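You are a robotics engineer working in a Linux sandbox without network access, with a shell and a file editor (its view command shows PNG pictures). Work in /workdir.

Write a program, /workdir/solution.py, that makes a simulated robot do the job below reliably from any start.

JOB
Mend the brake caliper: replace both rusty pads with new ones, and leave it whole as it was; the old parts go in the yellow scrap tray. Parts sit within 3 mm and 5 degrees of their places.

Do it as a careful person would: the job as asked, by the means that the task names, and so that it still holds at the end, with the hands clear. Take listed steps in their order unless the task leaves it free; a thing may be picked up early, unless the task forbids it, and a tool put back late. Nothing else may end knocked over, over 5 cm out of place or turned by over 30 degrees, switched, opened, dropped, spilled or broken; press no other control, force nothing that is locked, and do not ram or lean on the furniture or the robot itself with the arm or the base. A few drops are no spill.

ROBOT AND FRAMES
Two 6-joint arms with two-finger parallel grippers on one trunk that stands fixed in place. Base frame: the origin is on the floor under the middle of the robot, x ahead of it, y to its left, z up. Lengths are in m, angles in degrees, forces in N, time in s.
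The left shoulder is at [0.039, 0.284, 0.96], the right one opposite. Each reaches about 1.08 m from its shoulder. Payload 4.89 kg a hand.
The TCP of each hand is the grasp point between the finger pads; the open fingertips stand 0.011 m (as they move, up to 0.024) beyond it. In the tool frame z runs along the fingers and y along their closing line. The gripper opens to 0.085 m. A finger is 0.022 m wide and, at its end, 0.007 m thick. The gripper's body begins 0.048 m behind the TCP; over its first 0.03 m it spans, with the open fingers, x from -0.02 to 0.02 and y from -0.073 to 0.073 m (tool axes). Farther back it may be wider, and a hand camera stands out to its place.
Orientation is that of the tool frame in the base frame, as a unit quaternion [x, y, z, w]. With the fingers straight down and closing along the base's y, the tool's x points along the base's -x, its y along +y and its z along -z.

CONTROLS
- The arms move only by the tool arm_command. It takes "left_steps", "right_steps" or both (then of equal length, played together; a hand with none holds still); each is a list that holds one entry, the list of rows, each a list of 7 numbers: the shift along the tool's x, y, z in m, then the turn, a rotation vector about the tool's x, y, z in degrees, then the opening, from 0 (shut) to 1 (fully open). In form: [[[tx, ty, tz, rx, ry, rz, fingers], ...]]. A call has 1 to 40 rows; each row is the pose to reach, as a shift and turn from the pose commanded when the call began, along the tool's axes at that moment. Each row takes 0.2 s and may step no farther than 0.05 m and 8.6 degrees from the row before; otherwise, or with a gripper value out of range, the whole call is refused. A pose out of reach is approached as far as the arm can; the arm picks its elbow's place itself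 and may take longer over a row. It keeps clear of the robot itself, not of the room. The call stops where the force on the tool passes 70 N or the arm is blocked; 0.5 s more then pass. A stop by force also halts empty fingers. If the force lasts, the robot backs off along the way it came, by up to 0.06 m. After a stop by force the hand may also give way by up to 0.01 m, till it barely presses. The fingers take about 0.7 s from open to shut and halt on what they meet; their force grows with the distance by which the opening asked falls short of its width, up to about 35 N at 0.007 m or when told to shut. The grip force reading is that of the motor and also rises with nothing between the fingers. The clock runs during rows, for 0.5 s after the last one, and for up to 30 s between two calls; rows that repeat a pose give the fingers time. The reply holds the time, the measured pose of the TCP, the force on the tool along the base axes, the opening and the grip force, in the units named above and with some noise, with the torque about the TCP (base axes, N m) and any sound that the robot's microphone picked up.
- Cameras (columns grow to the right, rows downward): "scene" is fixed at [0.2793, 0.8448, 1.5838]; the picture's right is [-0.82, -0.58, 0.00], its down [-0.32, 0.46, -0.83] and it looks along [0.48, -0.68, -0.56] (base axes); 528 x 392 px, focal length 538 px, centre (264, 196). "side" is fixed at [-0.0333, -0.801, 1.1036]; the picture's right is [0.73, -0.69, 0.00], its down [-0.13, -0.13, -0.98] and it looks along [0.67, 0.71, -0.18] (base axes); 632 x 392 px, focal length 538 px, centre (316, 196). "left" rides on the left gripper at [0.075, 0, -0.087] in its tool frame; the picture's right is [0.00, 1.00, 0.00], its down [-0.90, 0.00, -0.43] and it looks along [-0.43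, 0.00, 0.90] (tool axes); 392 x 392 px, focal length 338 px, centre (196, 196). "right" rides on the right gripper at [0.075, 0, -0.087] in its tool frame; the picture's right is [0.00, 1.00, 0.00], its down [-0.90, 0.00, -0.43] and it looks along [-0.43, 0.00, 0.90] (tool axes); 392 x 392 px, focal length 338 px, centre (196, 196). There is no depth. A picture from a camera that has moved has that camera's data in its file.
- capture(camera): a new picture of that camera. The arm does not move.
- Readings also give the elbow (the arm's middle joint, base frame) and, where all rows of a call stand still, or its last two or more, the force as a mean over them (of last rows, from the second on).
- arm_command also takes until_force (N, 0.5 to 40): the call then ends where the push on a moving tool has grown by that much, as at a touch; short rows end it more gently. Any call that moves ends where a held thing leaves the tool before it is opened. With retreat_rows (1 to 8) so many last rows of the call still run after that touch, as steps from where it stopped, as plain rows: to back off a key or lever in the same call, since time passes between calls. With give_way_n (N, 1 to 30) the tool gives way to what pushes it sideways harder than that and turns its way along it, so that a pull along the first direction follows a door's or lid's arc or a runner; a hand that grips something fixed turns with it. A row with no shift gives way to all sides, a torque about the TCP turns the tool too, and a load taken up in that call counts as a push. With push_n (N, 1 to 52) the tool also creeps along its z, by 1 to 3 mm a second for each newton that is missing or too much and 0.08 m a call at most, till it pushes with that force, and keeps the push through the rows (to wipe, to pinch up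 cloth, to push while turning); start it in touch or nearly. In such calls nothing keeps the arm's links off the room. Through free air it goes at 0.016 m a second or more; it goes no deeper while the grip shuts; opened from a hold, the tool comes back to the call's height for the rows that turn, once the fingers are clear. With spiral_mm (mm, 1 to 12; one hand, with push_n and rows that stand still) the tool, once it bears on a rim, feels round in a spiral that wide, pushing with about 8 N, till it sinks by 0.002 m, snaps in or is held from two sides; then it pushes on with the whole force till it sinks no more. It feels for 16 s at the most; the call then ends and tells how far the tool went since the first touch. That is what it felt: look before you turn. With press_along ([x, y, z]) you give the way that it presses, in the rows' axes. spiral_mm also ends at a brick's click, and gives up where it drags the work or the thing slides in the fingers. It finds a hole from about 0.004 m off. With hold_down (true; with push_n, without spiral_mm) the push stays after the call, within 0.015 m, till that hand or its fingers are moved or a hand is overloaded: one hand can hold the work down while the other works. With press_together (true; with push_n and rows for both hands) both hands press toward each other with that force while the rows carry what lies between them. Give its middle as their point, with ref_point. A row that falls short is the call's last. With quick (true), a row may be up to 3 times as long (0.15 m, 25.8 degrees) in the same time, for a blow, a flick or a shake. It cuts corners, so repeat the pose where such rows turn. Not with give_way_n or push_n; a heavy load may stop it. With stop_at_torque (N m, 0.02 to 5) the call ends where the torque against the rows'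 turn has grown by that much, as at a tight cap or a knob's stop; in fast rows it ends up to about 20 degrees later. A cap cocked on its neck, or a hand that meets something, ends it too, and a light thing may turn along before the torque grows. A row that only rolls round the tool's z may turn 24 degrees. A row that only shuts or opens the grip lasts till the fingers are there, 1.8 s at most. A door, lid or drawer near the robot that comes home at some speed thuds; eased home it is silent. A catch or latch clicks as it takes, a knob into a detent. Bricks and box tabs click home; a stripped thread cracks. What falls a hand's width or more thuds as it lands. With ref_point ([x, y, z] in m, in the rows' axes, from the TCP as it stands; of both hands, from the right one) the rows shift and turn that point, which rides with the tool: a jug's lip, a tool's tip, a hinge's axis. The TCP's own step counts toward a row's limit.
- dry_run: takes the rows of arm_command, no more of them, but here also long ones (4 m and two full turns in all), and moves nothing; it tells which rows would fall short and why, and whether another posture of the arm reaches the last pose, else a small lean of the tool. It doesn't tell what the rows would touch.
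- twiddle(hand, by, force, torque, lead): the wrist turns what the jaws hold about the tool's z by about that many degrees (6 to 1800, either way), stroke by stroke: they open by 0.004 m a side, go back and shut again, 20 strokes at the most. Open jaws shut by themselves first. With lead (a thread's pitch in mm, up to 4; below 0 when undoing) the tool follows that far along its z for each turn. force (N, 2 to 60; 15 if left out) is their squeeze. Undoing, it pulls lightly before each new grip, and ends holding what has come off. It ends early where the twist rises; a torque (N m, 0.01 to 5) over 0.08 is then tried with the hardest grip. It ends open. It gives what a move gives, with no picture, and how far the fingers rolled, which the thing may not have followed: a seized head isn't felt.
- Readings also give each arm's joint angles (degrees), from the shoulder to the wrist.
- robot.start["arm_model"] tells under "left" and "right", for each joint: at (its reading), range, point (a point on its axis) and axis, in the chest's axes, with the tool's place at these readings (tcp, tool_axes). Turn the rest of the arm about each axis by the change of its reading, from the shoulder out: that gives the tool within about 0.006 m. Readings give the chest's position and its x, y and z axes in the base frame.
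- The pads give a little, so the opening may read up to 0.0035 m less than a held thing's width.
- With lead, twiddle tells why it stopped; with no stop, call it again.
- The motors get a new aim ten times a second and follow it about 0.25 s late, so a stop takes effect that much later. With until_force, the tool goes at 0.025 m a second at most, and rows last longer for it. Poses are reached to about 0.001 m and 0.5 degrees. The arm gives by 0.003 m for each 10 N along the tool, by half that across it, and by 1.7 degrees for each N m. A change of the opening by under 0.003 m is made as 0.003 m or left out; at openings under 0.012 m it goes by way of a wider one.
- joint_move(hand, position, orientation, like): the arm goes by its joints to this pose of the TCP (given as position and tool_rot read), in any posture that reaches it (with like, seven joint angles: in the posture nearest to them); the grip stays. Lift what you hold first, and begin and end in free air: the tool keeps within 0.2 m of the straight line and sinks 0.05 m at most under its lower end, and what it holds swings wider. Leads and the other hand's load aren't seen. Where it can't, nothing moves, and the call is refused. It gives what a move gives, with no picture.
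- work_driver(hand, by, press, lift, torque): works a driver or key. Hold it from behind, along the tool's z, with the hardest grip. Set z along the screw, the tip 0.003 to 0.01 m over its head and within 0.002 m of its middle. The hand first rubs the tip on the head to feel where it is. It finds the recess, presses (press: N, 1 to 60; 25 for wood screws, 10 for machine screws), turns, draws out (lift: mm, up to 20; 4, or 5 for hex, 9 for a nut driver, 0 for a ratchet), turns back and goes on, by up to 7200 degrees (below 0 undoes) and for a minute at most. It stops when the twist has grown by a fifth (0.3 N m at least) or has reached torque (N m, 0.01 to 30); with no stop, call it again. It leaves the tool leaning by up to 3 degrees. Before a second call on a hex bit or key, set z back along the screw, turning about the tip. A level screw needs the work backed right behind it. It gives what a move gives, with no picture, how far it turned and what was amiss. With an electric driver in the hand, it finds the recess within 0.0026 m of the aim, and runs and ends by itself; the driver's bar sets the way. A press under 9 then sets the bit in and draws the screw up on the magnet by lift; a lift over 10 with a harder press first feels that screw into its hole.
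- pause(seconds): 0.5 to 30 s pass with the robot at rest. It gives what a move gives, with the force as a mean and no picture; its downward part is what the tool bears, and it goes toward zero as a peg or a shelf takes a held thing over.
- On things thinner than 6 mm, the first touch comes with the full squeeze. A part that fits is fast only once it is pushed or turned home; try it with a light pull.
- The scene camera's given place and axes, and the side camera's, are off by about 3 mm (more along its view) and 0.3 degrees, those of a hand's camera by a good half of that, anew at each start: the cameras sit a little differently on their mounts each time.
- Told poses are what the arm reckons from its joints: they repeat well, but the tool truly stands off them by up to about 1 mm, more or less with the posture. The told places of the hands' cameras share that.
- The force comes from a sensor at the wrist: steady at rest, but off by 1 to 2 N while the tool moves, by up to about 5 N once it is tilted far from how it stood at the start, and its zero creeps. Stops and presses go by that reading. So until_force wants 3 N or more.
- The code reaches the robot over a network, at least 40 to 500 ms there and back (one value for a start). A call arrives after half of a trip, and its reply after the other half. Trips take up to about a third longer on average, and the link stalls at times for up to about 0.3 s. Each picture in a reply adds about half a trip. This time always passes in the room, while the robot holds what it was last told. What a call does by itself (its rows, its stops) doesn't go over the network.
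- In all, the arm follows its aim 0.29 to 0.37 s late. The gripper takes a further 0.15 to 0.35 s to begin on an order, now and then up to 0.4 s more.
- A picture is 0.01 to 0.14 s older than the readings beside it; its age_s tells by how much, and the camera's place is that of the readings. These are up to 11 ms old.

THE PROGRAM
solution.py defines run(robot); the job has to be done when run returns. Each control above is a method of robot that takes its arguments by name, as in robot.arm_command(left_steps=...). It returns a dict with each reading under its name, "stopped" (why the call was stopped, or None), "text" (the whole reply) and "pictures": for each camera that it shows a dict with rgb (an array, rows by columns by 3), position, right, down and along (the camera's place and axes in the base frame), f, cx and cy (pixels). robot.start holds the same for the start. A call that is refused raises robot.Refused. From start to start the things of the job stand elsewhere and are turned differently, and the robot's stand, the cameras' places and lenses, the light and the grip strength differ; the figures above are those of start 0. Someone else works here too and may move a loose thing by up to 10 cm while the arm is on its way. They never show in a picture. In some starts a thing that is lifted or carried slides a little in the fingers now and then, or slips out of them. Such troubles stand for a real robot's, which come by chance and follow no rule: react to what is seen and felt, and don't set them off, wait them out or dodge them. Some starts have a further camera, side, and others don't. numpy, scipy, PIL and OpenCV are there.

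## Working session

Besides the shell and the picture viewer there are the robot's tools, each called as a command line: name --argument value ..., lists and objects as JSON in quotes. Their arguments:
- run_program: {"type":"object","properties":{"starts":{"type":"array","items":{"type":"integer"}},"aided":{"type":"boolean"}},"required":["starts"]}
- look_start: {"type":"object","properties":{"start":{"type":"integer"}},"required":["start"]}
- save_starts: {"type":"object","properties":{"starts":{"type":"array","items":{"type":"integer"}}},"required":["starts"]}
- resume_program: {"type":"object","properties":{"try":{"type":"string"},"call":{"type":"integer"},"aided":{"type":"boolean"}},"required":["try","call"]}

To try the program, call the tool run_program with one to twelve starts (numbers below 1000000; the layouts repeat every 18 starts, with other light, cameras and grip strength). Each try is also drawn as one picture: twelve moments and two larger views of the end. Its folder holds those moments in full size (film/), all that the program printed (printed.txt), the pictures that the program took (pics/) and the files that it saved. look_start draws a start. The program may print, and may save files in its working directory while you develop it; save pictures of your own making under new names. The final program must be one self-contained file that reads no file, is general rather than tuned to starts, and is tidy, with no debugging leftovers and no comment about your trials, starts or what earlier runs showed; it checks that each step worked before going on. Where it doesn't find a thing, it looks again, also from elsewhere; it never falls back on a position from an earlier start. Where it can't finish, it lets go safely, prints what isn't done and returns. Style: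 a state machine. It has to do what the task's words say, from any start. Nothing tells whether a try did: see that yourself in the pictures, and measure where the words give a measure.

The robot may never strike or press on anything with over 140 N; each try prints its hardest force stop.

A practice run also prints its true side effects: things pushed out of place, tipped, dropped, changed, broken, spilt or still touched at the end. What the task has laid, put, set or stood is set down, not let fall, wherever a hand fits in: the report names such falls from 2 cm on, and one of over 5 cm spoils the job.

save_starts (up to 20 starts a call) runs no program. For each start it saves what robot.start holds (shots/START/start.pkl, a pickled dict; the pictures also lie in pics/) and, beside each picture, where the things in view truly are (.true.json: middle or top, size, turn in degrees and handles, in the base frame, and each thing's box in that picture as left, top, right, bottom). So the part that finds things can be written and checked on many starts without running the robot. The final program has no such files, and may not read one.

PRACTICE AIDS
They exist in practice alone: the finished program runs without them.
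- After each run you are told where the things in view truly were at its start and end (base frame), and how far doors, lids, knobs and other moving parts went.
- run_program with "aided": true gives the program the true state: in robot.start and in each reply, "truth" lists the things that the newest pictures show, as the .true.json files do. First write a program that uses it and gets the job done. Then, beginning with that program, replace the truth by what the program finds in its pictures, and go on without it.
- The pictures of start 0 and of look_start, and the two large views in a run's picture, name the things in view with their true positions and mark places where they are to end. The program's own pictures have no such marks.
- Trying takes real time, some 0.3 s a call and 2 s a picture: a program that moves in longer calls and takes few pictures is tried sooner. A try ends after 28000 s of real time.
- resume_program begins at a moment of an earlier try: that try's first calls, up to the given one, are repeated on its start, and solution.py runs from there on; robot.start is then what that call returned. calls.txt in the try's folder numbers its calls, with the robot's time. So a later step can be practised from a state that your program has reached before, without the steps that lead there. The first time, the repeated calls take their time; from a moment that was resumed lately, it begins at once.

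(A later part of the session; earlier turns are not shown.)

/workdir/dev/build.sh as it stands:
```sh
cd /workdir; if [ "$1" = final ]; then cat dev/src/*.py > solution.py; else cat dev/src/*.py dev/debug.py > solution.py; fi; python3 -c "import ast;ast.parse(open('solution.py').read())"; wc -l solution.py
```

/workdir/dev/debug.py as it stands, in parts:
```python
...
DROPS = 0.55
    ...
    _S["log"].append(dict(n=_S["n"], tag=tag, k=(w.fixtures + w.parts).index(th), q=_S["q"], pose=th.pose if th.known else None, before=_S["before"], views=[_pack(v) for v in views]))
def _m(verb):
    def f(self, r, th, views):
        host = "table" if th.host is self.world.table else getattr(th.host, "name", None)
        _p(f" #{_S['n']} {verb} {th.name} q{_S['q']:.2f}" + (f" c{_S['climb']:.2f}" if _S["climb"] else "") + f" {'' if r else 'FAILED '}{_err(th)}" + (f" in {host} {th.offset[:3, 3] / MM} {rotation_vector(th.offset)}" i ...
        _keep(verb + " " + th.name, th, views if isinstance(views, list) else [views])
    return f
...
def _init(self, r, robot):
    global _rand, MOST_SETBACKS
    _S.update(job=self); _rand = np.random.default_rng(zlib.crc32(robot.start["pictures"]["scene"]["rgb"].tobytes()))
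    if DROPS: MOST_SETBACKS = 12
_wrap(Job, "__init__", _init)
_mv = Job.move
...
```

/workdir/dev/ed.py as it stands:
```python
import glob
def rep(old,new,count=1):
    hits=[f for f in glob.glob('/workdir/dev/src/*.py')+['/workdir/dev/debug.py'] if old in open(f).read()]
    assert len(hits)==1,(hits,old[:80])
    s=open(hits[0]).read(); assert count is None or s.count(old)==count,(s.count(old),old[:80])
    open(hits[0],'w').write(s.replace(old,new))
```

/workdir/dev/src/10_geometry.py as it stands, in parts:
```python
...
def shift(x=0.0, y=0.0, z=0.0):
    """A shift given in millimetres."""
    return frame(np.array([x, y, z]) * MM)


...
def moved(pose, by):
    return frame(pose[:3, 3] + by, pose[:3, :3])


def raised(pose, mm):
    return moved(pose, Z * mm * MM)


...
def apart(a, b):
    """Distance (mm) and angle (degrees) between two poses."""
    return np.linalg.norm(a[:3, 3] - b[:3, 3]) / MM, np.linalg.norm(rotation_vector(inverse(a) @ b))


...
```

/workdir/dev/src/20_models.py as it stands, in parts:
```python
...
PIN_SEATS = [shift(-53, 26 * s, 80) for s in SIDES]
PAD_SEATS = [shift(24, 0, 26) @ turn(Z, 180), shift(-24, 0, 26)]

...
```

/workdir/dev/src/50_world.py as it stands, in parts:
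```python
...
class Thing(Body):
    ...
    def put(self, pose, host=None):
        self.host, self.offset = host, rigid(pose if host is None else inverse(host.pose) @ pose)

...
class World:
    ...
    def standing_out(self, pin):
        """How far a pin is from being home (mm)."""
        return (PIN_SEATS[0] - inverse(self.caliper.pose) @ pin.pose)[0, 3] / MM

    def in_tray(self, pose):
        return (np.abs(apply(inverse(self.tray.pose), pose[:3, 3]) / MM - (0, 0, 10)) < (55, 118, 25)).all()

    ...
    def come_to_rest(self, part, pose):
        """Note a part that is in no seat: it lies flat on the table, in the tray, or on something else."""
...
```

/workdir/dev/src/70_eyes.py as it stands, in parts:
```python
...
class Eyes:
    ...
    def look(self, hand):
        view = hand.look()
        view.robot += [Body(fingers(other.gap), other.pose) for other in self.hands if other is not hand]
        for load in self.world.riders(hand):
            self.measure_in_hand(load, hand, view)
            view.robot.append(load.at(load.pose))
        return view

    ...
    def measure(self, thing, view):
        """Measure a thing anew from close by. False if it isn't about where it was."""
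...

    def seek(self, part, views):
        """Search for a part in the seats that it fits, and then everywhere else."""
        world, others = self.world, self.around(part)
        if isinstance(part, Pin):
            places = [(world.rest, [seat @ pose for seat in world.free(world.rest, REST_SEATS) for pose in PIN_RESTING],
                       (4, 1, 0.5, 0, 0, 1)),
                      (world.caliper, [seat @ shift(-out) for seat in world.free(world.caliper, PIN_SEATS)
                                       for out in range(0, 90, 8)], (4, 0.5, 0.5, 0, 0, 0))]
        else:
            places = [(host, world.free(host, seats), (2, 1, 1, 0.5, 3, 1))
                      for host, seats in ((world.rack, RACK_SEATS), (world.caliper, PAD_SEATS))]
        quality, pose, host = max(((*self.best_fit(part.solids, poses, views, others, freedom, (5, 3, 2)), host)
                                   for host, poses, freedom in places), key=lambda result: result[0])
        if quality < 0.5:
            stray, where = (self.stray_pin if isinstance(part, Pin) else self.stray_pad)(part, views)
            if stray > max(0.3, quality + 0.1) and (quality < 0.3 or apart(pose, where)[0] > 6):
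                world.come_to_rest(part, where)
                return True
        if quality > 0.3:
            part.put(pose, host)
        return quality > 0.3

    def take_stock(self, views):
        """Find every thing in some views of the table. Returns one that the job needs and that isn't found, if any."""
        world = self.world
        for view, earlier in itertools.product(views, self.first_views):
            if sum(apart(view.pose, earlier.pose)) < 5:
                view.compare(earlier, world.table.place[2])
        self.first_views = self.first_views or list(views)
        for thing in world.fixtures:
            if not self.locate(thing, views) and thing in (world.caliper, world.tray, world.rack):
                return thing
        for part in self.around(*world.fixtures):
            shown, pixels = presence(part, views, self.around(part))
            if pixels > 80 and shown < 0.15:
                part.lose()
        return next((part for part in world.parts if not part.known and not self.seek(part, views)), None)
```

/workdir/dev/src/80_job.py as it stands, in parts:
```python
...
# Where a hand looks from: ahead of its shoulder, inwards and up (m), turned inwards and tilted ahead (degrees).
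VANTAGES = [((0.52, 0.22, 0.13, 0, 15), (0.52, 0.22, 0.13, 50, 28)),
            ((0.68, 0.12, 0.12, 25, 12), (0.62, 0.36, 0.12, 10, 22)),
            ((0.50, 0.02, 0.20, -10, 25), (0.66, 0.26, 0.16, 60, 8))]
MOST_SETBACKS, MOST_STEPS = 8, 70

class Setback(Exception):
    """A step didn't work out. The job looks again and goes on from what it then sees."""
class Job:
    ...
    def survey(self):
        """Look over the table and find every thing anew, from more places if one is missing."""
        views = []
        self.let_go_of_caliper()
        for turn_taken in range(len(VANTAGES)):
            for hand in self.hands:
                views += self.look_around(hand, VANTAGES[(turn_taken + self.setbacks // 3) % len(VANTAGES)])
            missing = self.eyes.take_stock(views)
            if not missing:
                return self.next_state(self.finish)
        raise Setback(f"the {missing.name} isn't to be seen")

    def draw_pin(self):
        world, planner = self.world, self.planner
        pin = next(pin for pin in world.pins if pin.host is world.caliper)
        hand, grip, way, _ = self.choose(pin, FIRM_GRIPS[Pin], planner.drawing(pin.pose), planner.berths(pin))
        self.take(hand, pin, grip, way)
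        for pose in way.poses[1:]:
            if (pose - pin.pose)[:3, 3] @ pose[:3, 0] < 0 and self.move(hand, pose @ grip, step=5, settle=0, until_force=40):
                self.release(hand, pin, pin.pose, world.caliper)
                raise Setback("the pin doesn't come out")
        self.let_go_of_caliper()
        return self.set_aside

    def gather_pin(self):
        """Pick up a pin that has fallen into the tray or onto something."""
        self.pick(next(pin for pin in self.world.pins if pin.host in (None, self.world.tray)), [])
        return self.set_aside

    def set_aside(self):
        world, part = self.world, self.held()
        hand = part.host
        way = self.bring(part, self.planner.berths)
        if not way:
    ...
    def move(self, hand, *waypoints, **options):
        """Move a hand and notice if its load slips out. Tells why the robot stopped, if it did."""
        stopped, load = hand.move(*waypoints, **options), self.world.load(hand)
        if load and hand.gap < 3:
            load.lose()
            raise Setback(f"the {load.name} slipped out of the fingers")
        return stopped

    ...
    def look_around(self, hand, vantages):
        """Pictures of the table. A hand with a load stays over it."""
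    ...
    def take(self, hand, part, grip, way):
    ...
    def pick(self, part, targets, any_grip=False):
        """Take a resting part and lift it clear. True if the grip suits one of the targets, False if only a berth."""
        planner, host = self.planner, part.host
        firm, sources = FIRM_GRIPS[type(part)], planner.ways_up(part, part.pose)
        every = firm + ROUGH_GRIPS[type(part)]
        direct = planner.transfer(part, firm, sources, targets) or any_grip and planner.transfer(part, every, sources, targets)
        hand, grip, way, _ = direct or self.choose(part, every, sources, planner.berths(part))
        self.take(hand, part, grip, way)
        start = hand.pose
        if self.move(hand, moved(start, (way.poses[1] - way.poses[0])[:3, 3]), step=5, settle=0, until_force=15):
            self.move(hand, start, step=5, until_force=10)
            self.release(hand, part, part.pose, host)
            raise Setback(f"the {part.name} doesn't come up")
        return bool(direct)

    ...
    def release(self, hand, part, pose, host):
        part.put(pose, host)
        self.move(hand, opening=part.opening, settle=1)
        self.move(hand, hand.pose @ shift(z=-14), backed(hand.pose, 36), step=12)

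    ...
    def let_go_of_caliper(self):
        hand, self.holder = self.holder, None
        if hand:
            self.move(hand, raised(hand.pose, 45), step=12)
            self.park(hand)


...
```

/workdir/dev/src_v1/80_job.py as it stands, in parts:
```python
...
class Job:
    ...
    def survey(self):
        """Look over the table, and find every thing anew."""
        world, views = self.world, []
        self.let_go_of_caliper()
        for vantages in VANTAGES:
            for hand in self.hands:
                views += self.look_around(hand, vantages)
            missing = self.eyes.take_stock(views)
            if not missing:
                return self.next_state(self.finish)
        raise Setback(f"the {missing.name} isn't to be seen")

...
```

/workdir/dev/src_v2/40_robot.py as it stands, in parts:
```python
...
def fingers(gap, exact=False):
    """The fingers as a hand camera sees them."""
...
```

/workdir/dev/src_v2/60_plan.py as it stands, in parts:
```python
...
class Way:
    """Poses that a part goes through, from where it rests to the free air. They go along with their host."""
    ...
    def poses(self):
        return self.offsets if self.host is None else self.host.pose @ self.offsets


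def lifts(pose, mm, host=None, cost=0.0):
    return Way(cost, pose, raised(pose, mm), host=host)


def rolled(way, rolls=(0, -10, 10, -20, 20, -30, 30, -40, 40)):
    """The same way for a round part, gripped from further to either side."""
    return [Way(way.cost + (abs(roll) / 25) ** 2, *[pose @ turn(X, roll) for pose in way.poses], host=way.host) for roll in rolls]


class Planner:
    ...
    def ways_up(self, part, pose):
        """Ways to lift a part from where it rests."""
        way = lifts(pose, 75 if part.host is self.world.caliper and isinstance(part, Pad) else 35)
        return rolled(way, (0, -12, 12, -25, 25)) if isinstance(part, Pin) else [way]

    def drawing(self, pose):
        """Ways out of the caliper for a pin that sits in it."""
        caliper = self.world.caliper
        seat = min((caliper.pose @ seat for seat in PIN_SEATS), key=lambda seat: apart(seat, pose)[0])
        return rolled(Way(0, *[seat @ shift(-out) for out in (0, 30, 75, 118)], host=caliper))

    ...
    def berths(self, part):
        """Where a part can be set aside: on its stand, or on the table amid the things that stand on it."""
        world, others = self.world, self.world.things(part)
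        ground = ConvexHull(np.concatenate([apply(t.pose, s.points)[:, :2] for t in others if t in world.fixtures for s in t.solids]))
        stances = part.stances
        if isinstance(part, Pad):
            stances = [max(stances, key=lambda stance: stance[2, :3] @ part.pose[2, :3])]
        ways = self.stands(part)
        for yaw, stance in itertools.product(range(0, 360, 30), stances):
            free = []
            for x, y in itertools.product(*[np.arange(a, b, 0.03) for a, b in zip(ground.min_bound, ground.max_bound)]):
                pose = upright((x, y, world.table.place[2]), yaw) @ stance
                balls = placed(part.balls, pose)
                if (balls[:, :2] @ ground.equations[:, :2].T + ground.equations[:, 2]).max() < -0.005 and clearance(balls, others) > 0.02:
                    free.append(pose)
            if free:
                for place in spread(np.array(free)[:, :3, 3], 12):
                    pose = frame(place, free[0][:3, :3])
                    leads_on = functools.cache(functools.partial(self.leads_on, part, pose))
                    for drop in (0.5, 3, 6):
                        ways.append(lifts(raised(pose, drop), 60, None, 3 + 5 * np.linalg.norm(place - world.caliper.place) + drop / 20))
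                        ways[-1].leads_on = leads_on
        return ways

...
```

```bash
cd /workdir; cp -r dev/src dev/src_v3; cat > /tmp/e.py <<'EOF'
exec(open('/workdir/dev/ed.py').read())
rep('''VANTAGES = [((0.52, 0.22, 0.13, 0, 15), (0.52, 0.22, 0.13, 50, 28)),
            ((0.68, 0.12, 0.12, 25, 12), (0.62, 0.36, 0.12, 10, 22)),
            ((0.50, 0.02, 0.20, -10, 25), (0.66, 0.26, 0.16, 60, 8))]
MOST_SETBACKS, MOST_STEPS = 8, 70''','''VANTAGES = [((0.48, -0.12, 0.14, -15, 10), (0.52, 0.22, 0.13, 0, 15), (0.52, 0.22, 0.13, 50, 28)),
            ((0.68, 0.12, 0.12, 25, 12), (0.62, 0.36, 0.12, 10, 22), (0.38, 0.16, 0.14, 10, 0)),
            ((0.66, -0.04, 0.12, -10, 20), (0.66, 0.26, 0.16, 60, 8))]
MOST_SETBACKS, MOST_STEPS = 14, 90''')
rep('''        for turn_taken in range(len(VANTAGES)):
            for hand in self.hands:
                views += self.look_around(hand, VANTAGES[(turn_taken + self.setbacks // 3) % len(VANTAGES)])
            missing = self.eyes.take_stock(views)
            if not missing:''','''        for vantages in VANTAGES:
            for hand in self.hands:
                views += self.look_around(hand, vantages)
            missing = self.eyes.take_stock(views, 0.3 if vantages is VANTAGES[-1] else 0.55)
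            if not missing:''')
rep('''    def seek(self, part, views):
        """Search for a part in the seats that it fits, and then everywhere else."""''','''    def seek(self, part, views, needed):
        """Search for a part in the seats that it fits, and then everywhere else, where it takes a `needed` quality."""''')
rep('''            if stray > max(0.3, quality + 0.1) and (quality < 0.3 or apart(pose, where)[0] > 6):
                world.come_to_rest(part, where)
                return True''','''            if stray > max(0.3, quality + 0.1) and (quality < 0.3 or apart(pose, where)[0] > 6):
                if stray > needed:
                    world.come_to_rest(part, where)
                return stray > needed''')
rep('''    def take_stock(self, views):''','''    def take_stock(self, views, needed):''')
rep('''not self.seek(part, views)), None)''','''not self.seek(part, views, needed)), None)''')
rep('''def _m(verb):
    def f(self, r, th, views):''','''def _m(verb):
    def f(self, r, th, views, *a):''')
rep('''        self.take(hand, pin, grip, way)
        for pose in way.poses[1:]:
            if (pose - pin.pose)[:3, 3] @ pose[:3, 0] < 0 and self.move(hand, pose @ grip, step=5, settle=0, until_force=40):
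                self.release(hand, pin, pin.pose, world.caliper)
                raise Setback("the pin doesn't come out")
        self.let_go_of_caliper()''','''        self.take(hand, pin, grip, way)
        _, loose, _, out = way.poses
        began = world.standing_out(pin)
        if began < PIN_TIGHT:
            self.move(hand, loose @ grip, step=2, until_force=40)
            pulled = pin.pose
            pin.put(pulled, world.caliper)
            if not self.eyes.measure(pin, self.eyes.look(hand)) or apart(pulled, pin.pose)[0] > 2.5 or world.standing_out(pin) < PIN_TIGHT:
                self.release(hand, pin, pin.pose, world.caliper)
                if world.standing_out(pin) < began + 3:
                    raise Setback("the pin is stuck")
                return self.draw_pin
            pin.put(pulled, hand)
        if self.move(hand, out @ grip, step=5, settle=0, until_force=30):
            self.release(hand, pin, pin.pose, world.caliper)
            raise Setback("the pin doesn't come out")
        self.let_go_of_caliper()''')
rep('''    def draw_pin(self):
''','''    def draw_pin(self):
        """Pull a pin out, slowly while it is tight, and with a new grip if it has slid in the fingers."""
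''')
rep('''for out in (0, 30, 75, 118)], host=caliper))''','''for out in (0, PIN_TIGHT + 6, 85, 118)], host=caliper))''')
rep('''PAD_SEATS = [shift(24''','''PIN_TIGHT = 48  # How far a pin must come out to be loose.
PAD_SEATS = [shift(24''')
rep('''< (55, 118, 25)).all()''','''< (49, 112, 25)).all()''')
rep('''        way = lifts(pose, 75 if part.host is self.world.caliper and isinstance(part, Pad) else 35)
        return rolled(way, (0, -12, 12, -25, 25)) if isinstance(part, Pin) else [way]''','''        if isinstance(part, Pad):
            return [lifts(pose, 75 if part.host is self.world.caliper else 35)]
        ways = [lifts(pose, 35, cost=part.host is None)]
        if part.host is None:
            ways.append(Way(0, pose, pose @ shift(-45), raised(pose @ shift(-45), 35)))
        return [rolled_way for way in ways for rolled_way in rolled(way, (0, -12, 12, -25, 25))]''')
rep('''        if self.move(hand, moved(start, (way.poses[1] - way.poses[0])[:3, 3]), step=5, settle=0, until_force=15):
            self.move(hand, start, step=5, until_force=10)''','''        if self.move(hand, *[moved(start, by) for by in (way.poses[1:] - way.poses[0])[:, :3, 3]], step=5, settle=0, until_force=15):
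            self.move(hand, start, step=5, until_force=10)''')
rep('''    if DROPS: MOST_SETBACKS = 12
''','')
rep("    global _rand, MOST_SETBACKS","    global _rand")
EOF
python3 /tmp/e.py; sed -i 's/^DROPS = .*/DROPS = 0.0/' dev/debug.py; bash dev/build.sh; cat dev/common.py; cat dev/lg.sh dev/fr.py
```

```text
1814 solution.py
import glob,json,pickle,sys,time
sys.path.insert(0,'/workdir/dev')
from mont import mont
def loadsrc(*names):
    for f in sorted(glob.glob('/workdir/dev/src/*.py')):
        if not names or any(n in f for n in names): exec(compile(open(f).read(),f,'exec'),globals())
def loadpic(f):
    import cv2,numpy as np
    d=json.load(open(f[:-4]+'.json')); d={k:np.array(v) if isinstance(v,list) else v for k,v in d.items()}
    d['rgb']=cv2.imread(f)[:,:,::-1].copy(); return d
def draw(view,bodies,others=(),s=2,gamma=0.75,reach=3):
    im=cv2.resize((255*(view.rgb[:,:,::-1]/255)**gamma).astype(np.uint8),None,fx=s,fy=s,interpolation=cv2.INTER_CUBIC)
    for b in bodies:
        P,N,I,O=outline(view,b,[o for o in list(bodies)+list(others) if o is not b])
        if not len(P): continue
        uv=view.project(apply(b.pose,P)); off,good=find_edges(view,uv,N,I,O,reach)
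        for p,o,g in zip(uv,off,good):
            c=(0,255,0) if g and abs(o)<1.2 else (255,255,0) if g else (255,0,255)
            cv2.circle(im,(int(p[0]*s*16-8),int(p[1]*s*16-8)),14,c,-1,cv2.LINE_AA,4)
    return im
def wire(view,bodies,s=2,gamma=0.75,im=None,col=(0,255,0)):
    if im is None: im=cv2.resize((255*(view.rgb[:,:,::-1]/255)**gamma).astype(np.uint8),None,fx=s,fy=s,interpolation=cv2.INTER_CUBIC)
    for b in bodies:
        for so in b.solids:
            P=apply(b.pose,so.points)
            if apply(inverse(view.pose),P)[:,2].min()<0.01: continue
            h=cv2.convexHull((view.project(P)*s*16-8).astype(np.int32))
            cv2.polylines(im,[h],True,col,1,cv2.LINE_AA,4)
    return im
def truths(i,name):
    T={}
    for f in glob.glob(f'/workdir/shots/{i}/pics/*.true.json'):
        for t in json.load(open(f))['things']:
            if t['name']==name and 'centre' in t: T[tuple(t['centre'])]=t
    return [T[k] for k in sorted(T)]
def fitdims(build,P,sig,reaches=(8,6,4,3,3,2,2),show=None,s=1.5,cols=3):
    """build(dict)->list of (view,[bodies fitted],[others])"""
    keys=list(P); x=np.array([P[k] for k in keys],float); x0=x.copy(); sg=np.array([sig(k) for k in keys])
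    for reach in reaches:
        T=[]
        for v,Bs,Os in build(dict(zip(keys,x))):
            for b in Bs:
                Pn,N,I,O=outline(v,b,[o for o in Bs+Os if o is not b])
                if not len(Pn): T.append(None); continue
                uv=v.project(apply(b.pose,Pn)); off,good=find_edges(v,uv,N,I,O,reach)
                Pn,N,uv,off=Pn[good],N[good],uv[good],off[good]
                own=np.argmin([np.abs((Pn@q.planes[:,:3].T+q.planes[:,3]).max(1))+(0 if q.exact else 1) for q in b.solids],0)
                T.append((N,(uv*N).sum(1)+off,own))
        def res(x):
            out=[]; it=iter(T)
            for v,Bs,Os in build(dict(zip(keys,x))):
                for b in Bs:
                    t=next(it)
                    if t is None: continue
                    N,at,own=t; r=np.zeros(len(N))
                    for j in np.unique(own):
                        m=own==j; q=v.project(apply(b.pose,b.solids[j].points)); r[m]=(N[m]@q.T).max(1)-at[m]
                    out.append(r)
            return np.concatenate(out)
        r=res(x); J=np.column_stack([(res(x+e*0.05)-res(x-e*0.05))/0.1 for e in np.eye(len(x))]); d=np.zeros(len(x))
        for _ in range(5):
            w=1/(1+((r+J@d)/max(0.5,reach/4))**2)**2
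            d=-np.linalg.solve((J.T*w)@J+np.diag(1/sg**2),(J.T*w)@r+(x-x0)/sg**2)
        x+=d
    print(len(r),'median',np.median(np.abs(r))); R=dict(zip(keys,x)); print({k:round(float(v),2) for k,v in R.items()})
    L=build(R); mont([draw(v,Bs,Os,s=s) for v,Bs,Os in ([L[i] for i in show] if show else L)],cols,1)
    return R
def six(p,n): return np.array([p[n+c] for c in 'xyzabc'])
def sixp(n): return {n+c:0. for c in 'xyzabc'}
def cam0():
    return frame([0.075,0,-0.087],Rotation.from_matrix(np.column_stack([[0,1,0],[-0.9012,0,-0.4334],[-0.4334,0,0.9012]])).as_matrix())
def view0(f,gap=85):
    pc=loadpic(f); m=shift(-1.06,1.41,-2.96) if 'left' in f else shift(-0.77,-0.21,-0.91); tip=11 if gap>60 else 24
    F=[b for s in(-1,1) for b in (box('finger',(-12,12),(s*(gap/2-0.5),s*(gap/2+9)),(tip-40,tip+1),exact=False),box('finger',(-20,20),(s*(gap/2),s*70),(-60,tip-30),exact=False))]
    return View(pc,camera_pose(pc)@m,[Body(F,camera_pose(pc)@inverse(cam0()))])

def surveyviews(d):
    V=[]
    for h in HANDS:
        fs=sorted(glob.glob(f'{d}/pics/*_{h}.png')); p0=loadpic(fs[0]); C=cam0()
        b,sup=fit(Body(fingers(85.2,True),np.eye(4)),[View(p0,C)],[],(2,2,2,.2,.2,.2),anchor=C,reaches=(12,6,3,2)); mount=inverse(b.pose)@C
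        P=[loadpic(f) for f in fs[1:3]]; g=white_balance([p['rgb'] for p in P])
        for p in P:
            tool=camera_pose(p)@inverse(C); V.append(View(p,tool@mount,[Body(fingers(85.2),tool)],g)); V[-1].gains=g
    return V
def merged(bodies):
    return [Solid(s.colour,apply(b.pose,s.points)/MM,s.exact) for b in bodies for s in b.solids]
class FakeHand:
    def __init__(s,n,base,home,pose,gap): s.name,s.base,s.home,s.pose,s.gap=n,base,home,pose,gap; s.side=np.sign(base[1])
_C={}
def runlog(d):
    if d not in _C: _C[d]=pickle.load(open(f'/workdir/runs/{d}/log.pkl','rb'))
    return _C[d]
def unsnap(sn):
    w=World(); H=[FakeHand(*h) for h in sn['hands']]; by={x.name:x for x in w.fixtures+H}; by['table']=w.table
    for t,(n,host,off) in zip(w.fixtures+w.parts,sn['things']): t.host,t.offset=by.get(host),off
    return w,H
def loadsnap(d,k=0):
    w,H=unsnap(runlog(d)['snaps'][k]); return w,H,Planner(w,H)
def unview(v):
    rgb,p,rob=v; return View(dict(rgb=rgb,f=338.,cx=196,cy=196),p,[Body([Solid(c,P/MM,e) for c,P,e in so],bp) for so,bp in rob])
def replay(e):
    w,H=unsnap(e['before']); V=[unview(v) for v in e['views']]
    if e['tag'].startswith('hand'): V[0].robot=V[0].robot[:2]
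    return Eyes(w,H),(w.fixtures+w.parts)[e['k']],V
def entry(d,n,tag): return [e for e in runlog(d)['log'] if e['n']==n and tag in e['tag']][-1]
def strays(runs,name='pin',tname='pad pin',mid=(46,0,0)):
    out=[]
    for r in runs:
        L=runlog(r)
        for e in L['log']:
            if e['tag']!='seek '+name: continue
            w,H=unsnap(e['before']); others=[apply(p.pose,np.array(mid)*MM) for p in w.parts if p.name==name and p.known]
            T=[t for n in range(e['n']-10,e['n']+1) for t in L['truth'].get(n,[]) if t['name']==tname and 'centre' in t and all(np.linalg.norm(t['centre']-o)>0.012 for o in others)]
            out.append((r,e,T[-1] if T else None))
    return out
# usage: lg.sh run from to
awk -v a=$2 -v b=$3 '{ if (match($0,/#[0-9]+/)) n=substr($0,RSTART+1,RLENGTH-1)+0; if (n>=a && n<=b) print }' /workdir/runs/$1/log.txt | sed -E "s/stopped in row ([0-9]+) \([a-z]+ hand\): the force on the tool changed.*/STOP\1/; s/'until_force': /uf/; s/  +/ /g; s/\[ /[/g" | cut -c1-${4:-150}
import re,sys,glob,numpy as np
for d in sorted(glob.glob(f'runs/{sys.argv[1]}_*'),key=lambda d:int(d.split('start')[1])):
    L=open(d+'/log.txt').read().split('\n'); st=None; out=[]; prev=''
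    for l in L:
        if l.startswith('=='): st=l.split()[-1]
        m=re.search(r"until_force': (\d+)\} F\[(.*?)\] gap ([\d.]+) ?(\w*)",l)
        if m and m[1]=='40' and "': 40" not in prev:
            F=np.array(m[2].split(),float); out.append(f"{st[:2]}{np.hypot(F[0],F[1]):.0f}"+(f"(gap{m[3]})" if float(m[3])<12.5 else '')+('S' if m[4] else ''))
        m=re.search(r"hand (.*) q([\d.]+) (FAILED )?tip \[(.*?)\] t([\d.]+) err \[(.*?)\]",l)
        if m and m[1]!='pin':
            t=np.array(m[4].split(),float)
            if t[2]>74: out.append(f"[{m[1][0]}pad z{t[2]:.0f} t{m[5]}]")
        if m and m[1]=='pin':
            e=np.array(m[6].split(),float)
            if abs(e[0]-1)>2 or abs(e[2]+1)>2: out.append(f"[pin e{e[0]:.0f},{e[2]:.0f}]")
        prev=l
    print(d[9:],' '.join(out))
```

run_program --starts '[300,301,302,303,304,305,306,307,308,309,310,311]' --aided true

```text
start 300: the program ran to its end; ended at 508 s after 197 calls; force stops 0; side effects: none; picture: runs/015_start300/film.png
truly, at the start (base frame, m): red caliper middle [0.897, -0.106, 0.784], turned -98.0 degrees; new blue pad middle [0.842, 0.14, 0.787], turned -90.0 degrees; new blue pad middle [0.778, 0.14, 0.787], turned 90.0 degrees; pad pin middle [0.893, -0.08, 0.82], turned -98.0 degrees; pad pin middle [0.886, -0.131, 0.82], turned -98.0 degrees; rusty pad middle [0.919, -0.109, 0.807], turned -98.0 degrees; rusty pad middle [0.875, -0.103, 0.807], turned 82.0 degrees; scrap top [0.703, -0.08, 0.744], turned -90.0 degrees; yellow scrap tray middle [0.703, -0.08, 0.754], turned -90.0 degrees
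truly, at the end (base frame, m): red caliper middle [0.898, -0.106, 0.784], turned -98.0 degrees; new blue pad middle [0.916, -0.109, 0.807], turned -98.0 degrees; new blue pad middle [0.878, -0.104, 0.807], turned 82.0 degrees; pad pin middle [0.894, -0.08, 0.82], turned -97.0 degrees; pad pin middle [0.887, -0.131, 0.82], turned -98.0 degrees; rusty pad middle [0.703, -0.034, 0.748], turned 180.0 degrees; rusty pad middle [0.703, -0.139, 0.748], turned -180.0 degrees; scrap top [0.703, -0.08, 0.744], turned -90.0 degrees
#197 Both pads are changed.

start 301: the program ran to its end; ended at 300 s after 151 calls; force stops 0; side effects: pressed on stairs with the arm or base; picture: runs/015_start301/film.png
truly, at the start (base frame, m): red caliper middle [0.873, 0.098, 0.784], turned 27.0 degrees; new blue pad middle [0.66, 0.042, 0.787], turned 0.0 degrees; new blue pad middle [0.66, -0.022, 0.787], turned 180.0 degrees; pad pin middle [0.853, 0.08, 0.82], turned 27.0 degrees; pad pin middle [0.899, 0.104, 0.82], turned 27.0 degrees; rusty pad middle [0.863, 0.118, 0.807], turned 27.0 degrees; rusty pad middle [0.883, 0.078, 0.807], turned -153.0 degrees; scrap top [0.88, -0.097, 0.744], turned 0.0 degrees; brake pad leaflet middle [0.707, 0.35, 0.873], turned 3.0 degrees
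truly, at the end (base frame, m): red caliper middle [0.873, 0.098, 0.784], turned 27.0 degrees; new blue pad middle [0.66, 0.042, 0.787], turned 0.0 degrees; new blue pad middle [0.66, -0.022, 0.787], turned 180.0 degrees; pad pin middle [0.853, 0.08, 0.82], turned 27.0 degrees; pad pin middle [0.899, 0.104, 0.82], turned 27.0 degrees; rusty pad middle [0.863, 0.118, 0.807], turned 27.0 degrees; rusty pad middle [0.883, 0.078, 0.807], turned -153.0 degrees; scrap top [0.88, -0.097, 0.744], turned 0.0 degrees; brake pad leaflet middle [0.707, 0.35, 0.873], turned 3.0 degrees
#10 survey: the arm met something on its way
#20 survey: the arm met something on its way
#30 survey: the arm met something on its way
#40 survey: the arm met something on its way
#50 survey: the arm met something on its way
#60 survey: the arm met something on its way
#70 survey: the arm met something on its way
#80 survey: the arm met something on its way
#90 survey: the arm met something on its way
#100 survey: the arm met something on its way
#110 survey: the arm met something on its way
#120 survey: the arm met something on its way
#130 survey: the arm met something on its way
#140 survey: the arm met something on its way
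#150 survey: the arm met something on its way
#151 Not done: 2 rusty pad(s) not in the tray, 2 new pad(s) not fitted, 2 pin(s) not home.

start 302: the program ran to its end; ended at 498 s after 197 calls; force stops 0; side effects: none; picture: runs/015_start302/film.png
truly, at the start (base frame, m): red caliper middle [0.925, -0.15, 0.784], turned -98.0 degrees; new blue pad middle [0.842, 0.09, 0.787], turned -90.0 degrees; new blue pad middle [0.778, 0.09, 0.787], turned 90.0 degrees; pad pin middle [0.921, -0.123, 0.82], turned -98.0 degrees; pad pin middle [0.914, -0.175, 0.82], turned -98.0 degrees; rusty pad middle [0.947, -0.153, 0.807], turned -98.0 degrees; rusty pad middle [0.902, -0.147, 0.807], turned 82.0 degrees; scrap top [0.738, -0.098, 0.744], turned -91.0 degrees; yellow scrap tray middle [0.738, -0.098, 0.754], turned -91.0 degrees
truly, at the end (base frame, m): red caliper middle [0.925, -0.15, 0.784], turned -98.0 degrees; new blue pad middle [0.944, -0.153, 0.807], turned -98.0 degrees; new blue pad middle [0.906, -0.148, 0.807], turned 82.0 degrees; pad pin middle [0.921, -0.123, 0.82], turned -98.0 degrees; pad pin middle [0.914, -0.175, 0.82], turned -98.0 degrees; rusty pad middle [0.739, -0.052, 0.748], turned 180.0 degrees; rusty pad middle [0.736, -0.158, 0.748], turned 180.0 degrees; scrap top [0.738, -0.098, 0.744], turned -91.0 degrees
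#197 Both pads are changed.

start 303: the program ran to its end; ended at 697 s after 281 calls; force stops 0; side effects: none; picture: runs/015_start303/film.png
truly, at the start (base frame, m): red caliper middle [0.901, -0.144, 0.784], turned -61.0 degrees; new blue pad middle [0.842, 0.09, 0.787], turned -90.0 degrees; new blue pad middle [0.778, 0.09, 0.787], turned 90.0 degrees; pad pin middle [0.882, -0.125, 0.82], turned -61.0 degrees; pad pin middle [0.908, -0.171, 0.82], turned -61.0 degrees; rusty pad middle [0.921, -0.133, 0.807], turned -61.0 degrees; rusty pad middle [0.882, -0.155, 0.807], turned 119.0 degrees; scrap top [0.703, -0.13, 0.744], turned -90.0 degrees; yellow scrap tray middle [0.703, -0.13, 0.754], turned -90.0 degrees
truly, at the end (base frame, m): red caliper middle [0.902, -0.145, 0.784], turned -61.0 degrees; new blue pad middle [0.919, -0.136, 0.807], turned -61.0 degrees; new blue pad middle [0.885, -0.154, 0.807], turned 120.0 degrees; pad pin middle [0.883, -0.126, 0.82], turned -60.0 degrees; pad pin middle [0.909, -0.171, 0.82], turned -61.0 degrees; rusty pad middle [0.703, -0.082, 0.748], turned 0.0 degrees; rusty pad middle [0.702, -0.189, 0.748], turned 180.0 degrees; scrap top [0.703, -0.13, 0.744], turned -90.0 degrees
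#62 draw_pin: the pin slipped out of the fingers
#66 survey: the arm met something on its way
#217 press_pin: the pin isn't where it should be
#281 Both pads are changed.

start 304: the program ran to its end; ended at 536 s after 197 calls; force stops 0; side effects: none; picture: runs/015_start304/film.png
truly, at the start (base frame, m): red caliper middle [0.921, -0.113, 0.784], turned -91.0 degrees; new blue pad middle [0.842, 0.14, 0.787], turned -90.0 degrees; new blue pad middle [0.778, 0.14, 0.787], turned 90.0 degrees; pad pin middle [0.914, -0.087, 0.82], turned -91.0 degrees; pad pin middle [0.913, -0.139, 0.82], turned -91.0 degrees; rusty pad middle [0.943, -0.113, 0.807], turned -91.0 degrees; rusty pad middle [0.898, -0.112, 0.807], turned 89.0 degrees; scrap top [0.703, -0.08, 0.744], turned -90.0 degrees; yellow scrap tray middle [0.703, -0.08, 0.754], turned -90.0 degrees
truly, at the end (base frame, m): red caliper middle [0.921, -0.113, 0.784], turned -92.0 degrees; new blue pad middle [0.94, -0.114, 0.807], turned -91.0 degrees; new blue pad middle [0.902, -0.112, 0.807], turned 89.0 degrees; pad pin middle [0.915, -0.087, 0.82], turned -92.0 degrees; pad pin middle [0.913, -0.139, 0.82], turned -91.0 degrees; rusty pad middle [0.703, -0.035, 0.748], turned 180.0 degrees; rusty pad middle [0.703, -0.129, 0.748], turned 0.0 degrees; scrap top [0.703, -0.08, 0.744], turned -90.0 degrees
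#197 Both pads are changed.

start 305: the program ran to its end; ended at 622 s after 224 calls; force stops 0; side effects: none; picture: runs/015_start305/film.png
truly, at the start (base frame, m): red caliper middle [0.9, -0.076, 0.784], turned -106.0 degrees; new blue pad middle [0.842, 0.19, 0.787], turned -90.0 degrees; new blue pad middle [0.778, 0.19, 0.787], turned 90.0 degrees; pad pin middle [0.9, -0.049, 0.82], turned -106.0 degrees; pad pin middle [0.886, -0.099, 0.82], turned -106.0 degrees; rusty pad middle [0.922, -0.082, 0.807], turned -106.0 degrees; rusty pad middle [0.879, -0.07, 0.807], turned 74.0 degrees; scrap top [0.703, -0.03, 0.744], turned -90.0 degrees; yellow scrap tray middle [0.703, -0.03, 0.754], turned -90.0 degrees
truly, at the end (base frame, m): red caliper middle [0.901, -0.076, 0.784], turned -106.0 degrees; new blue pad middle [0.92, -0.081, 0.807], turned -106.0 degrees; new blue pad middle [0.883, -0.07, 0.807], turned 74.0 degrees; pad pin middle [0.901, -0.049, 0.82], turned -106.0 degrees; pad pin middle [0.887, -0.099, 0.82], turned -106.0 degrees; rusty pad middle [0.703, 0.016, 0.748], turned -180.0 degrees; rusty pad middle [0.703, -0.079, 0.748], turned 0.0 degrees; scrap top [0.703, -0.03, 0.744], turned -90.0 degrees
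#116 fit_pad: the new pad slipped out of the fingers
#224 Both pads are changed.

start 306: the program ran to its end; ended at 543 s after 203 calls; force stops 0; side effects: none; picture: runs/015_start306/film.png
truly, at the start (base frame, m): red caliper middle [0.899, -0.058, 0.784], turned -68.0 degrees; new blue pad middle [0.842, 0.19, 0.787], turned -90.0 degrees; new blue pad middle [0.778, 0.19, 0.787], turned 90.0 degrees; pad pin middle [0.883, -0.036, 0.82], turned -68.0 degrees; pad pin middle [0.902, -0.085, 0.82], turned -68.0 degrees; rusty pad middle [0.92, -0.049, 0.807], turned -68.0 degrees; rusty pad middle [0.878, -0.066, 0.807], turned 112.0 degrees; scrap top [0.703, -0.03, 0.744], turned -90.0 degrees; yellow scrap tray middle [0.703, -0.03, 0.754], turned -90.0 degrees
truly, at the end (base frame, m): red caliper middle [0.9, -0.058, 0.784], turned -68.0 degrees; new blue pad middle [0.917, -0.051, 0.807], turned -68.0 degrees; new blue pad middle [0.883, -0.065, 0.807], turned 112.0 degrees; pad pin middle [0.884, -0.036, 0.82], turned -68.0 degrees; pad pin middle [0.903, -0.085, 0.82], turned -68.0 degrees; rusty pad middle [0.703, 0.017, 0.748], turned 180.0 degrees; rusty pad middle [0.703, -0.088, 0.748], turned -180.0 degrees; scrap top [0.703, -0.03, 0.744], turned -90.0 degrees
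#203 Both pads are changed.

start 307: the program ran to its end; ended at 541 s after 197 calls; force stops 0; side effects: none; picture: runs/015_start307/film.png
truly, at the start (base frame, m): red caliper middle [0.903, -0.129, 0.784], turned -109.0 degrees; new blue pad middle [0.842, 0.09, 0.787], turned -90.0 degrees; new blue pad middle [0.778, 0.09, 0.787], turned 90.0 degrees; pad pin middle [0.905, -0.102, 0.82], turned -109.0 degrees; pad pin middle [0.888, -0.151, 0.82], turned -109.0 degrees; rusty pad middle [0.924, -0.136, 0.807], turned -109.0 degrees; rusty pad middle [0.882, -0.122, 0.807], turned 71.0 degrees; scrap top [0.703, -0.13, 0.744], turned -90.0 degrees; yellow scrap tray middle [0.703, -0.13, 0.754], turned -90.0 degrees
truly, at the end (base frame, m): red caliper middle [0.904, -0.129, 0.784], turned -109.0 degrees; new blue pad middle [0.921, -0.136, 0.807], turned -109.0 degrees; new blue pad middle [0.885, -0.123, 0.807], turned 71.0 degrees; pad pin middle [0.905, -0.102, 0.82], turned -110.0 degrees; pad pin middle [0.888, -0.151, 0.82], turned -109.0 degrees; rusty pad middle [0.703, -0.082, 0.748], turned 0.0 degrees; rusty pad middle [0.703, -0.19, 0.748], turned 180.0 degrees; scrap top [0.703, -0.13, 0.744], turned -90.0 degrees
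#197 Both pads are changed.

start 308: the program ran to its end; ended at 484 s after 197 calls; force stops 0; side effects: none; picture: runs/015_start308/film.png
truly, at the start (base frame, m): red caliper middle [0.896, -0.054, 0.784], turned -69.0 degrees; new blue pad middle [0.842, 0.14, 0.787], turned -90.0 degrees; new blue pad middle [0.778, 0.14, 0.787], turned 90.0 degrees; pad pin middle [0.88, -0.033, 0.82], turned -69.0 degrees; pad pin middle [0.898, -0.081, 0.82], turned -69.0 degrees; rusty pad middle [0.917, -0.046, 0.807], turned -69.0 degrees; rusty pad middle [0.874, -0.062, 0.807], turned 111.0 degrees; scrap top [0.703, -0.08, 0.744], turned -90.0 degrees; yellow scrap tray middle [0.703, -0.08, 0.754], turned -90.0 degrees
truly, at the end (base frame, m): red caliper middle [0.896, -0.054, 0.784], turned -69.0 degrees; new blue pad middle [0.914, -0.048, 0.807], turned -69.0 degrees; new blue pad middle [0.878, -0.061, 0.807], turned 111.0 degrees; pad pin middle [0.88, -0.033, 0.82], turned -69.0 degrees; pad pin middle [0.899, -0.081, 0.82], turned -69.0 degrees; rusty pad middle [0.702, -0.033, 0.748], turned -180.0 degrees; rusty pad middle [0.702, -0.129, 0.748], turned 0.0 degrees; scrap top [0.703, -0.08, 0.744], turned -90.0 degrees
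#197 Both pads are changed.

start 309: the program ran to its end; ended at 547 s after 197 calls; force stops 0; side effects: none; picture: runs/015_start309/film.png
truly, at the start (base frame, m): red caliper middle [0.871, -0.116, 0.784], turned -94.0 degrees; new blue pad middle [0.842, 0.14, 0.787], turned -90.0 degrees; new blue pad middle [0.778, 0.14, 0.787], turned 90.0 degrees; pad pin middle [0.866, -0.09, 0.82], turned -94.0 degrees; pad pin middle [0.862, -0.142, 0.82], turned -94.0 degrees; rusty pad middle [0.894, -0.118, 0.807], turned -94.0 degrees; rusty pad middle [0.849, -0.115, 0.807], turned 86.0 degrees; scrap top [0.703, -0.08, 0.744], turned -90.0 degrees; yellow scrap tray middle [0.703, -0.08, 0.754], turned -90.0 degrees
truly, at the end (base frame, m): red caliper middle [0.872, -0.117, 0.784], turned -94.0 degrees; new blue pad middle [0.891, -0.118, 0.807], turned -94.0 degrees; new blue pad middle [0.852, -0.115, 0.807], turned 86.0 degrees; pad pin middle [0.867, -0.09, 0.82], turned -95.0 degrees; pad pin middle [0.863, -0.142, 0.82], turned -94.0 degrees; rusty pad middle [0.703, -0.035, 0.748], turned 180.0 degrees; rusty pad middle [0.703, -0.129, 0.748], turned -1.0 degrees; scrap top [0.703, -0.08, 0.744], turned -90.0 degrees
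#197 Both pads are changed.

start 310: the program ran to its end; ended at 269 s after 151 calls; force stops 0; side effects: pressed on stairs with the arm or base; picture: runs/015_start310/film.png
truly, at the start (base frame, m): red caliper middle [0.874, 0.115, 0.784], turned -17.0 degrees; new blue pad middle [0.66, 0.042, 0.787], turned 0.0 degrees; new blue pad middle [0.66, -0.022, 0.787], turned 180.0 degrees; pad pin middle [0.847, 0.116, 0.82], turned -17.0 degrees; pad pin middle [0.897, 0.101, 0.82], turned -17.0 degrees; rusty pad middle [0.881, 0.137, 0.807], turned -17.0 degrees; rusty pad middle [0.867, 0.094, 0.807], turned 163.0 degrees; scrap top [0.88, -0.097, 0.744], turned 0.0 degrees; brake pad leaflet middle [0.831, 0.365, 0.873], turned 5.0 degrees
truly, at the end (base frame, m): red caliper middle [0.874, 0.115, 0.784], turned -17.0 degrees; new blue pad middle [0.66, 0.042, 0.787], turned 0.0 degrees; new blue pad middle [0.66, -0.022, 0.787], turned 180.0 degrees; pad pin middle [0.847, 0.116, 0.82], turned -17.0 degrees; pad pin middle [0.897, 0.101, 0.82], turned -17.0 degrees; rusty pad middle [0.881, 0.137, 0.807], turned -17.0 degrees; rusty pad middle [0.867, 0.094, 0.807], turned 163.0 degrees; scrap top [0.88, -0.097, 0.744], turned 0.0 degrees
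#10 survey: the arm met something on its way
#20 survey: the arm met something on its way
#30 survey: the arm met something on its way
#40 survey: the arm met something on its way
#50 survey: the arm met something on its way
#60 survey: the arm met something on its way
#70 survey: the arm met something on its way
#80 survey: the arm met something on its way
#90 survey: the arm met something on its way
#100 survey: the arm met something on its way
#110 survey: the arm met something on its way
#120 survey: the arm met something on its way
#130 survey: the arm met something on its way
#140 survey: the arm met something on its way
#150 survey: the arm met something on its way
#151 Not done: 2 rusty pad(s) not in the tray, 2 new pad(s) not fitted, 2 pin(s) not home.

start 311: the program ran to its end; ended at 539 s after 197 calls; force stops 0; side effects: none; picture: runs/015_start311/film.png
truly, at the start (base frame, m): red caliper middle [0.901, -0.158, 0.784], turned -120.0 degrees; new blue pad middle [0.842, 0.09, 0.787], turned -90.0 degrees; new blue pad middle [0.778, 0.09, 0.787], turned 90.0 degrees; pad pin middle [0.907, -0.132, 0.82], turned -120.0 degrees; pad pin middle [0.881, -0.177, 0.82], turned -120.0 degrees; rusty pad middle [0.92, -0.17, 0.807], turned -120.0 degrees; rusty pad middle [0.881, -0.147, 0.807], turned 60.0 degrees; scrap top [0.703, -0.13, 0.744], turned -90.0 degrees; yellow scrap tray middle [0.703, -0.13, 0.754], turned -90.0 degrees
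truly, at the end (base frame, m): red caliper middle [0.901, -0.158, 0.784], turned -120.0 degrees; new blue pad middle [0.917, -0.168, 0.807], turned -120.0 degrees; new blue pad middle [0.884, -0.148, 0.807], turned 60.0 degrees; pad pin middle [0.908, -0.132, 0.82], turned -120.0 degrees; pad pin middle [0.882, -0.177, 0.82], turned -120.0 degrees; rusty pad middle [0.703, -0.179, 0.748], turned 180.0 degrees; rusty pad middle [0.703, -0.069, 0.748], turned 0.0 degrees; scrap top [0.703, -0.13, 0.744], turned -90.0 degrees
#197 Both pads are changed.
```

View /workdir/runs/015_start301/film.png

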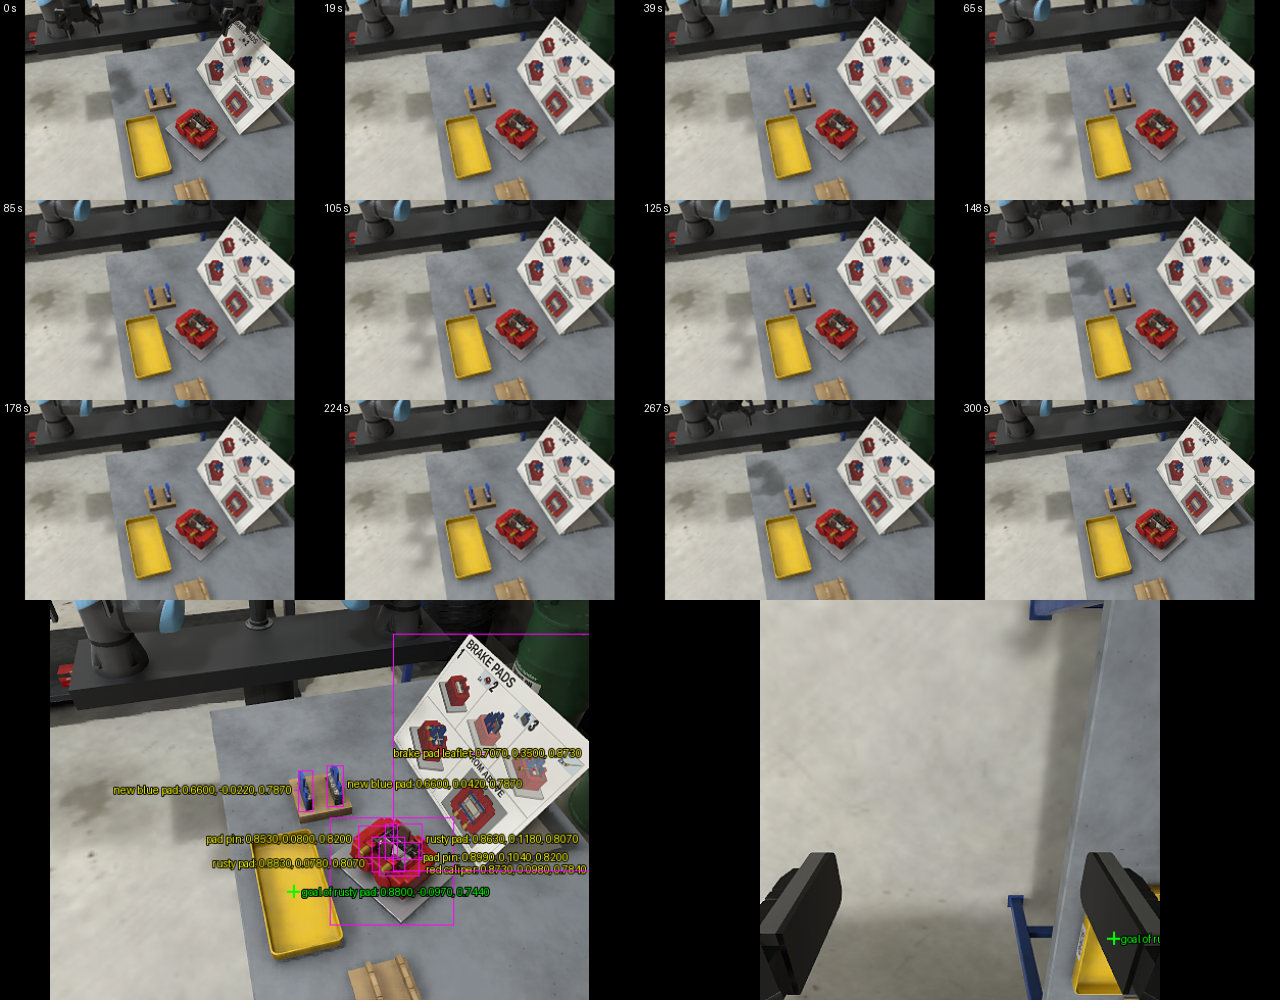

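```bash
cd /workdir; bash dev/lg.sh 015_start301 0 21 220; head -12 runs/015_start301/calls.txt | cut -c1-220; echo; bash dev/lg.sh 015_start303 55 72 200; sed -n 60,68p runs/015_start303/calls.txt | cut -c1-250; echo; bash dev/lg.sh 015_start303 205 240 170
```

```text
 #9 19s l {} F[0.1 0.8 0.1] gap 85.1 stopped in row 6 (left hand): the arm was blocked (forearm on somethin
!! #10 survey: the arm met something on its way
 #19 39s l {} F[-0.8 0.7 0.1] gap 85.1 stopped in row 6 (left hand): the arm was blocked (forearm on somethin
!! #20 survey: the arm met something on its way
1 2.8 s arm_command
2 5.8 s arm_command
3 6.0 s capture
4 9.3 s arm_command
5 9.5 s capture
6 12.7 s arm_command
7 13.0 s capture
8 16.4 s arm_command
9 19.2 s arm_command
10 20.8 s arm_command
11 22.9 s arm_command
12 25.5 s arm_command

 #55 see pin q0.60 err [4.9 -0.1 -1.9] yaw 29.1/29 tilt 0.3/89 in caliper [-104.5 25.9 79.9] [-0.1 0.1 0. ]
 release at [0. 0. 0.]
 #58 135s r {uf10} F[-1. 0.7 -1.5] gap 28.5 
 #59 see caliper q0.53 err [-2.1 1. -0.8] yaw 29.4/29 tilt 0.2/0
 #59 see pin q0.57 err [-5.7 -0.1 0.8] yaw 29.4/29 tilt 0.3/95 in caliper [-112.5 26.2 79.9] [-0.1 0.1 0. ]
 #60 138s r {uf8} F[-1.3 0.2 -2.2] gap 28.5 
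 took pin right tip [-2.5 0. -7. ] t30 cam [-0.9 0. -0.5] gap 12.9
 #62 141s r {uf30} F[-1. 0.4 -1.1] gap 0.0 stopped in row 3 (right hand): the held thing left the tool; the comma
!! #62 draw_pin: the pin slipped out of the fingers
 #65 150s r {} F[-1.1 0.3 -2.6] gap 0.0 stopped in row 3 (right hand): the held thing left the tool; the comma
!! #66 survey: the arm met something on its way
60 138.5 s arm_command
61 140.2 s arm_command
62 141.3 s arm_command
63 143.3 s arm_command
64 148.3 s arm_command
65 149.6 s arm_command
66 151.8 s arm_command
67 155.4 s arm_command
68 157.3 s arm_command

 #205 492s l {'push_n': 40, 'hold_down': True} F[-6.6 -0.1 40.5] gap 0.0 
 #206 hand pin q0.87 tip [-2.5 0. -6.8] t30.0 err [0.2 0.3 -2.2] yaw 29.1/29 tilt 0.3/93
 #206 see caliper q0.78 err [0.2 0.6 -0.5] yaw 29.3/29 tilt 0.1/0
 #207 499s r {uf10} F[-0.8 -0.5 -1.7] gap 13.7 
 #209 502s r {uf7} F[-1.5 0.3 -2.7] gap 13.7 STOP7
 #212 509s r {uf7} F[-1.5 1.1 -1.8] gap 13.7 
 #213 511s r {uf30} F[-3.3 -0.3 -0.8] gap 13.7 
 release at [0. -0.3 -0.2]
 #216 517s r {uf10} F[-1.1 1.2 -2.3] gap 28.1 
 #217 see caliper q0.74 err [0.6 0.5 -0.4] yaw 29.0/29 tilt 0.2/0
 #217 see pin q0.00 FAILED err [-11.9 52.1 -1. ] yaw 29.0/29 tilt 0.2/90 in caliper [-65.9 26. 80. ] [-0. -0. 0.]
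!! #217 press_pin: the pin isn't where it should be
 #234 find caliper q0.74 err [0.4 0.5 -0.6] yaw 29.3/29 tilt 0.2/0
 #234 find tray q0.66 
 #234 find pad rack q0.76 
 #234 find leaflet q0.62 
 #234 find pin rest q0.91 
 #234 seek pin q0.59 c0.29 err [-0.1 -3.5 0.1] yaw -168.8/-151 tilt 2.9/87 in table [850.4 -269.6 7.4] [4.3 0.4 -168.7] 22s
== #234 thread_pin cpu 81
 #237 590s r {uf10} F[-1. 0.6 1.1] gap 27.8 
 #238 see pin q0.00 c0.38 err [-0.9 1.2 0.1] yaw -164.7/-151 tilt 2.9/87 in table [851.5 -270.8 7.4] [4.2 0.3 -164.7]
 #239 594s r {uf8} F[-0.8 0.6 0.7] gap 27.8 
 took pin right tip [2. 0. 0.] t20 cam [-0.9 0. -0.3] gap 13.7
```

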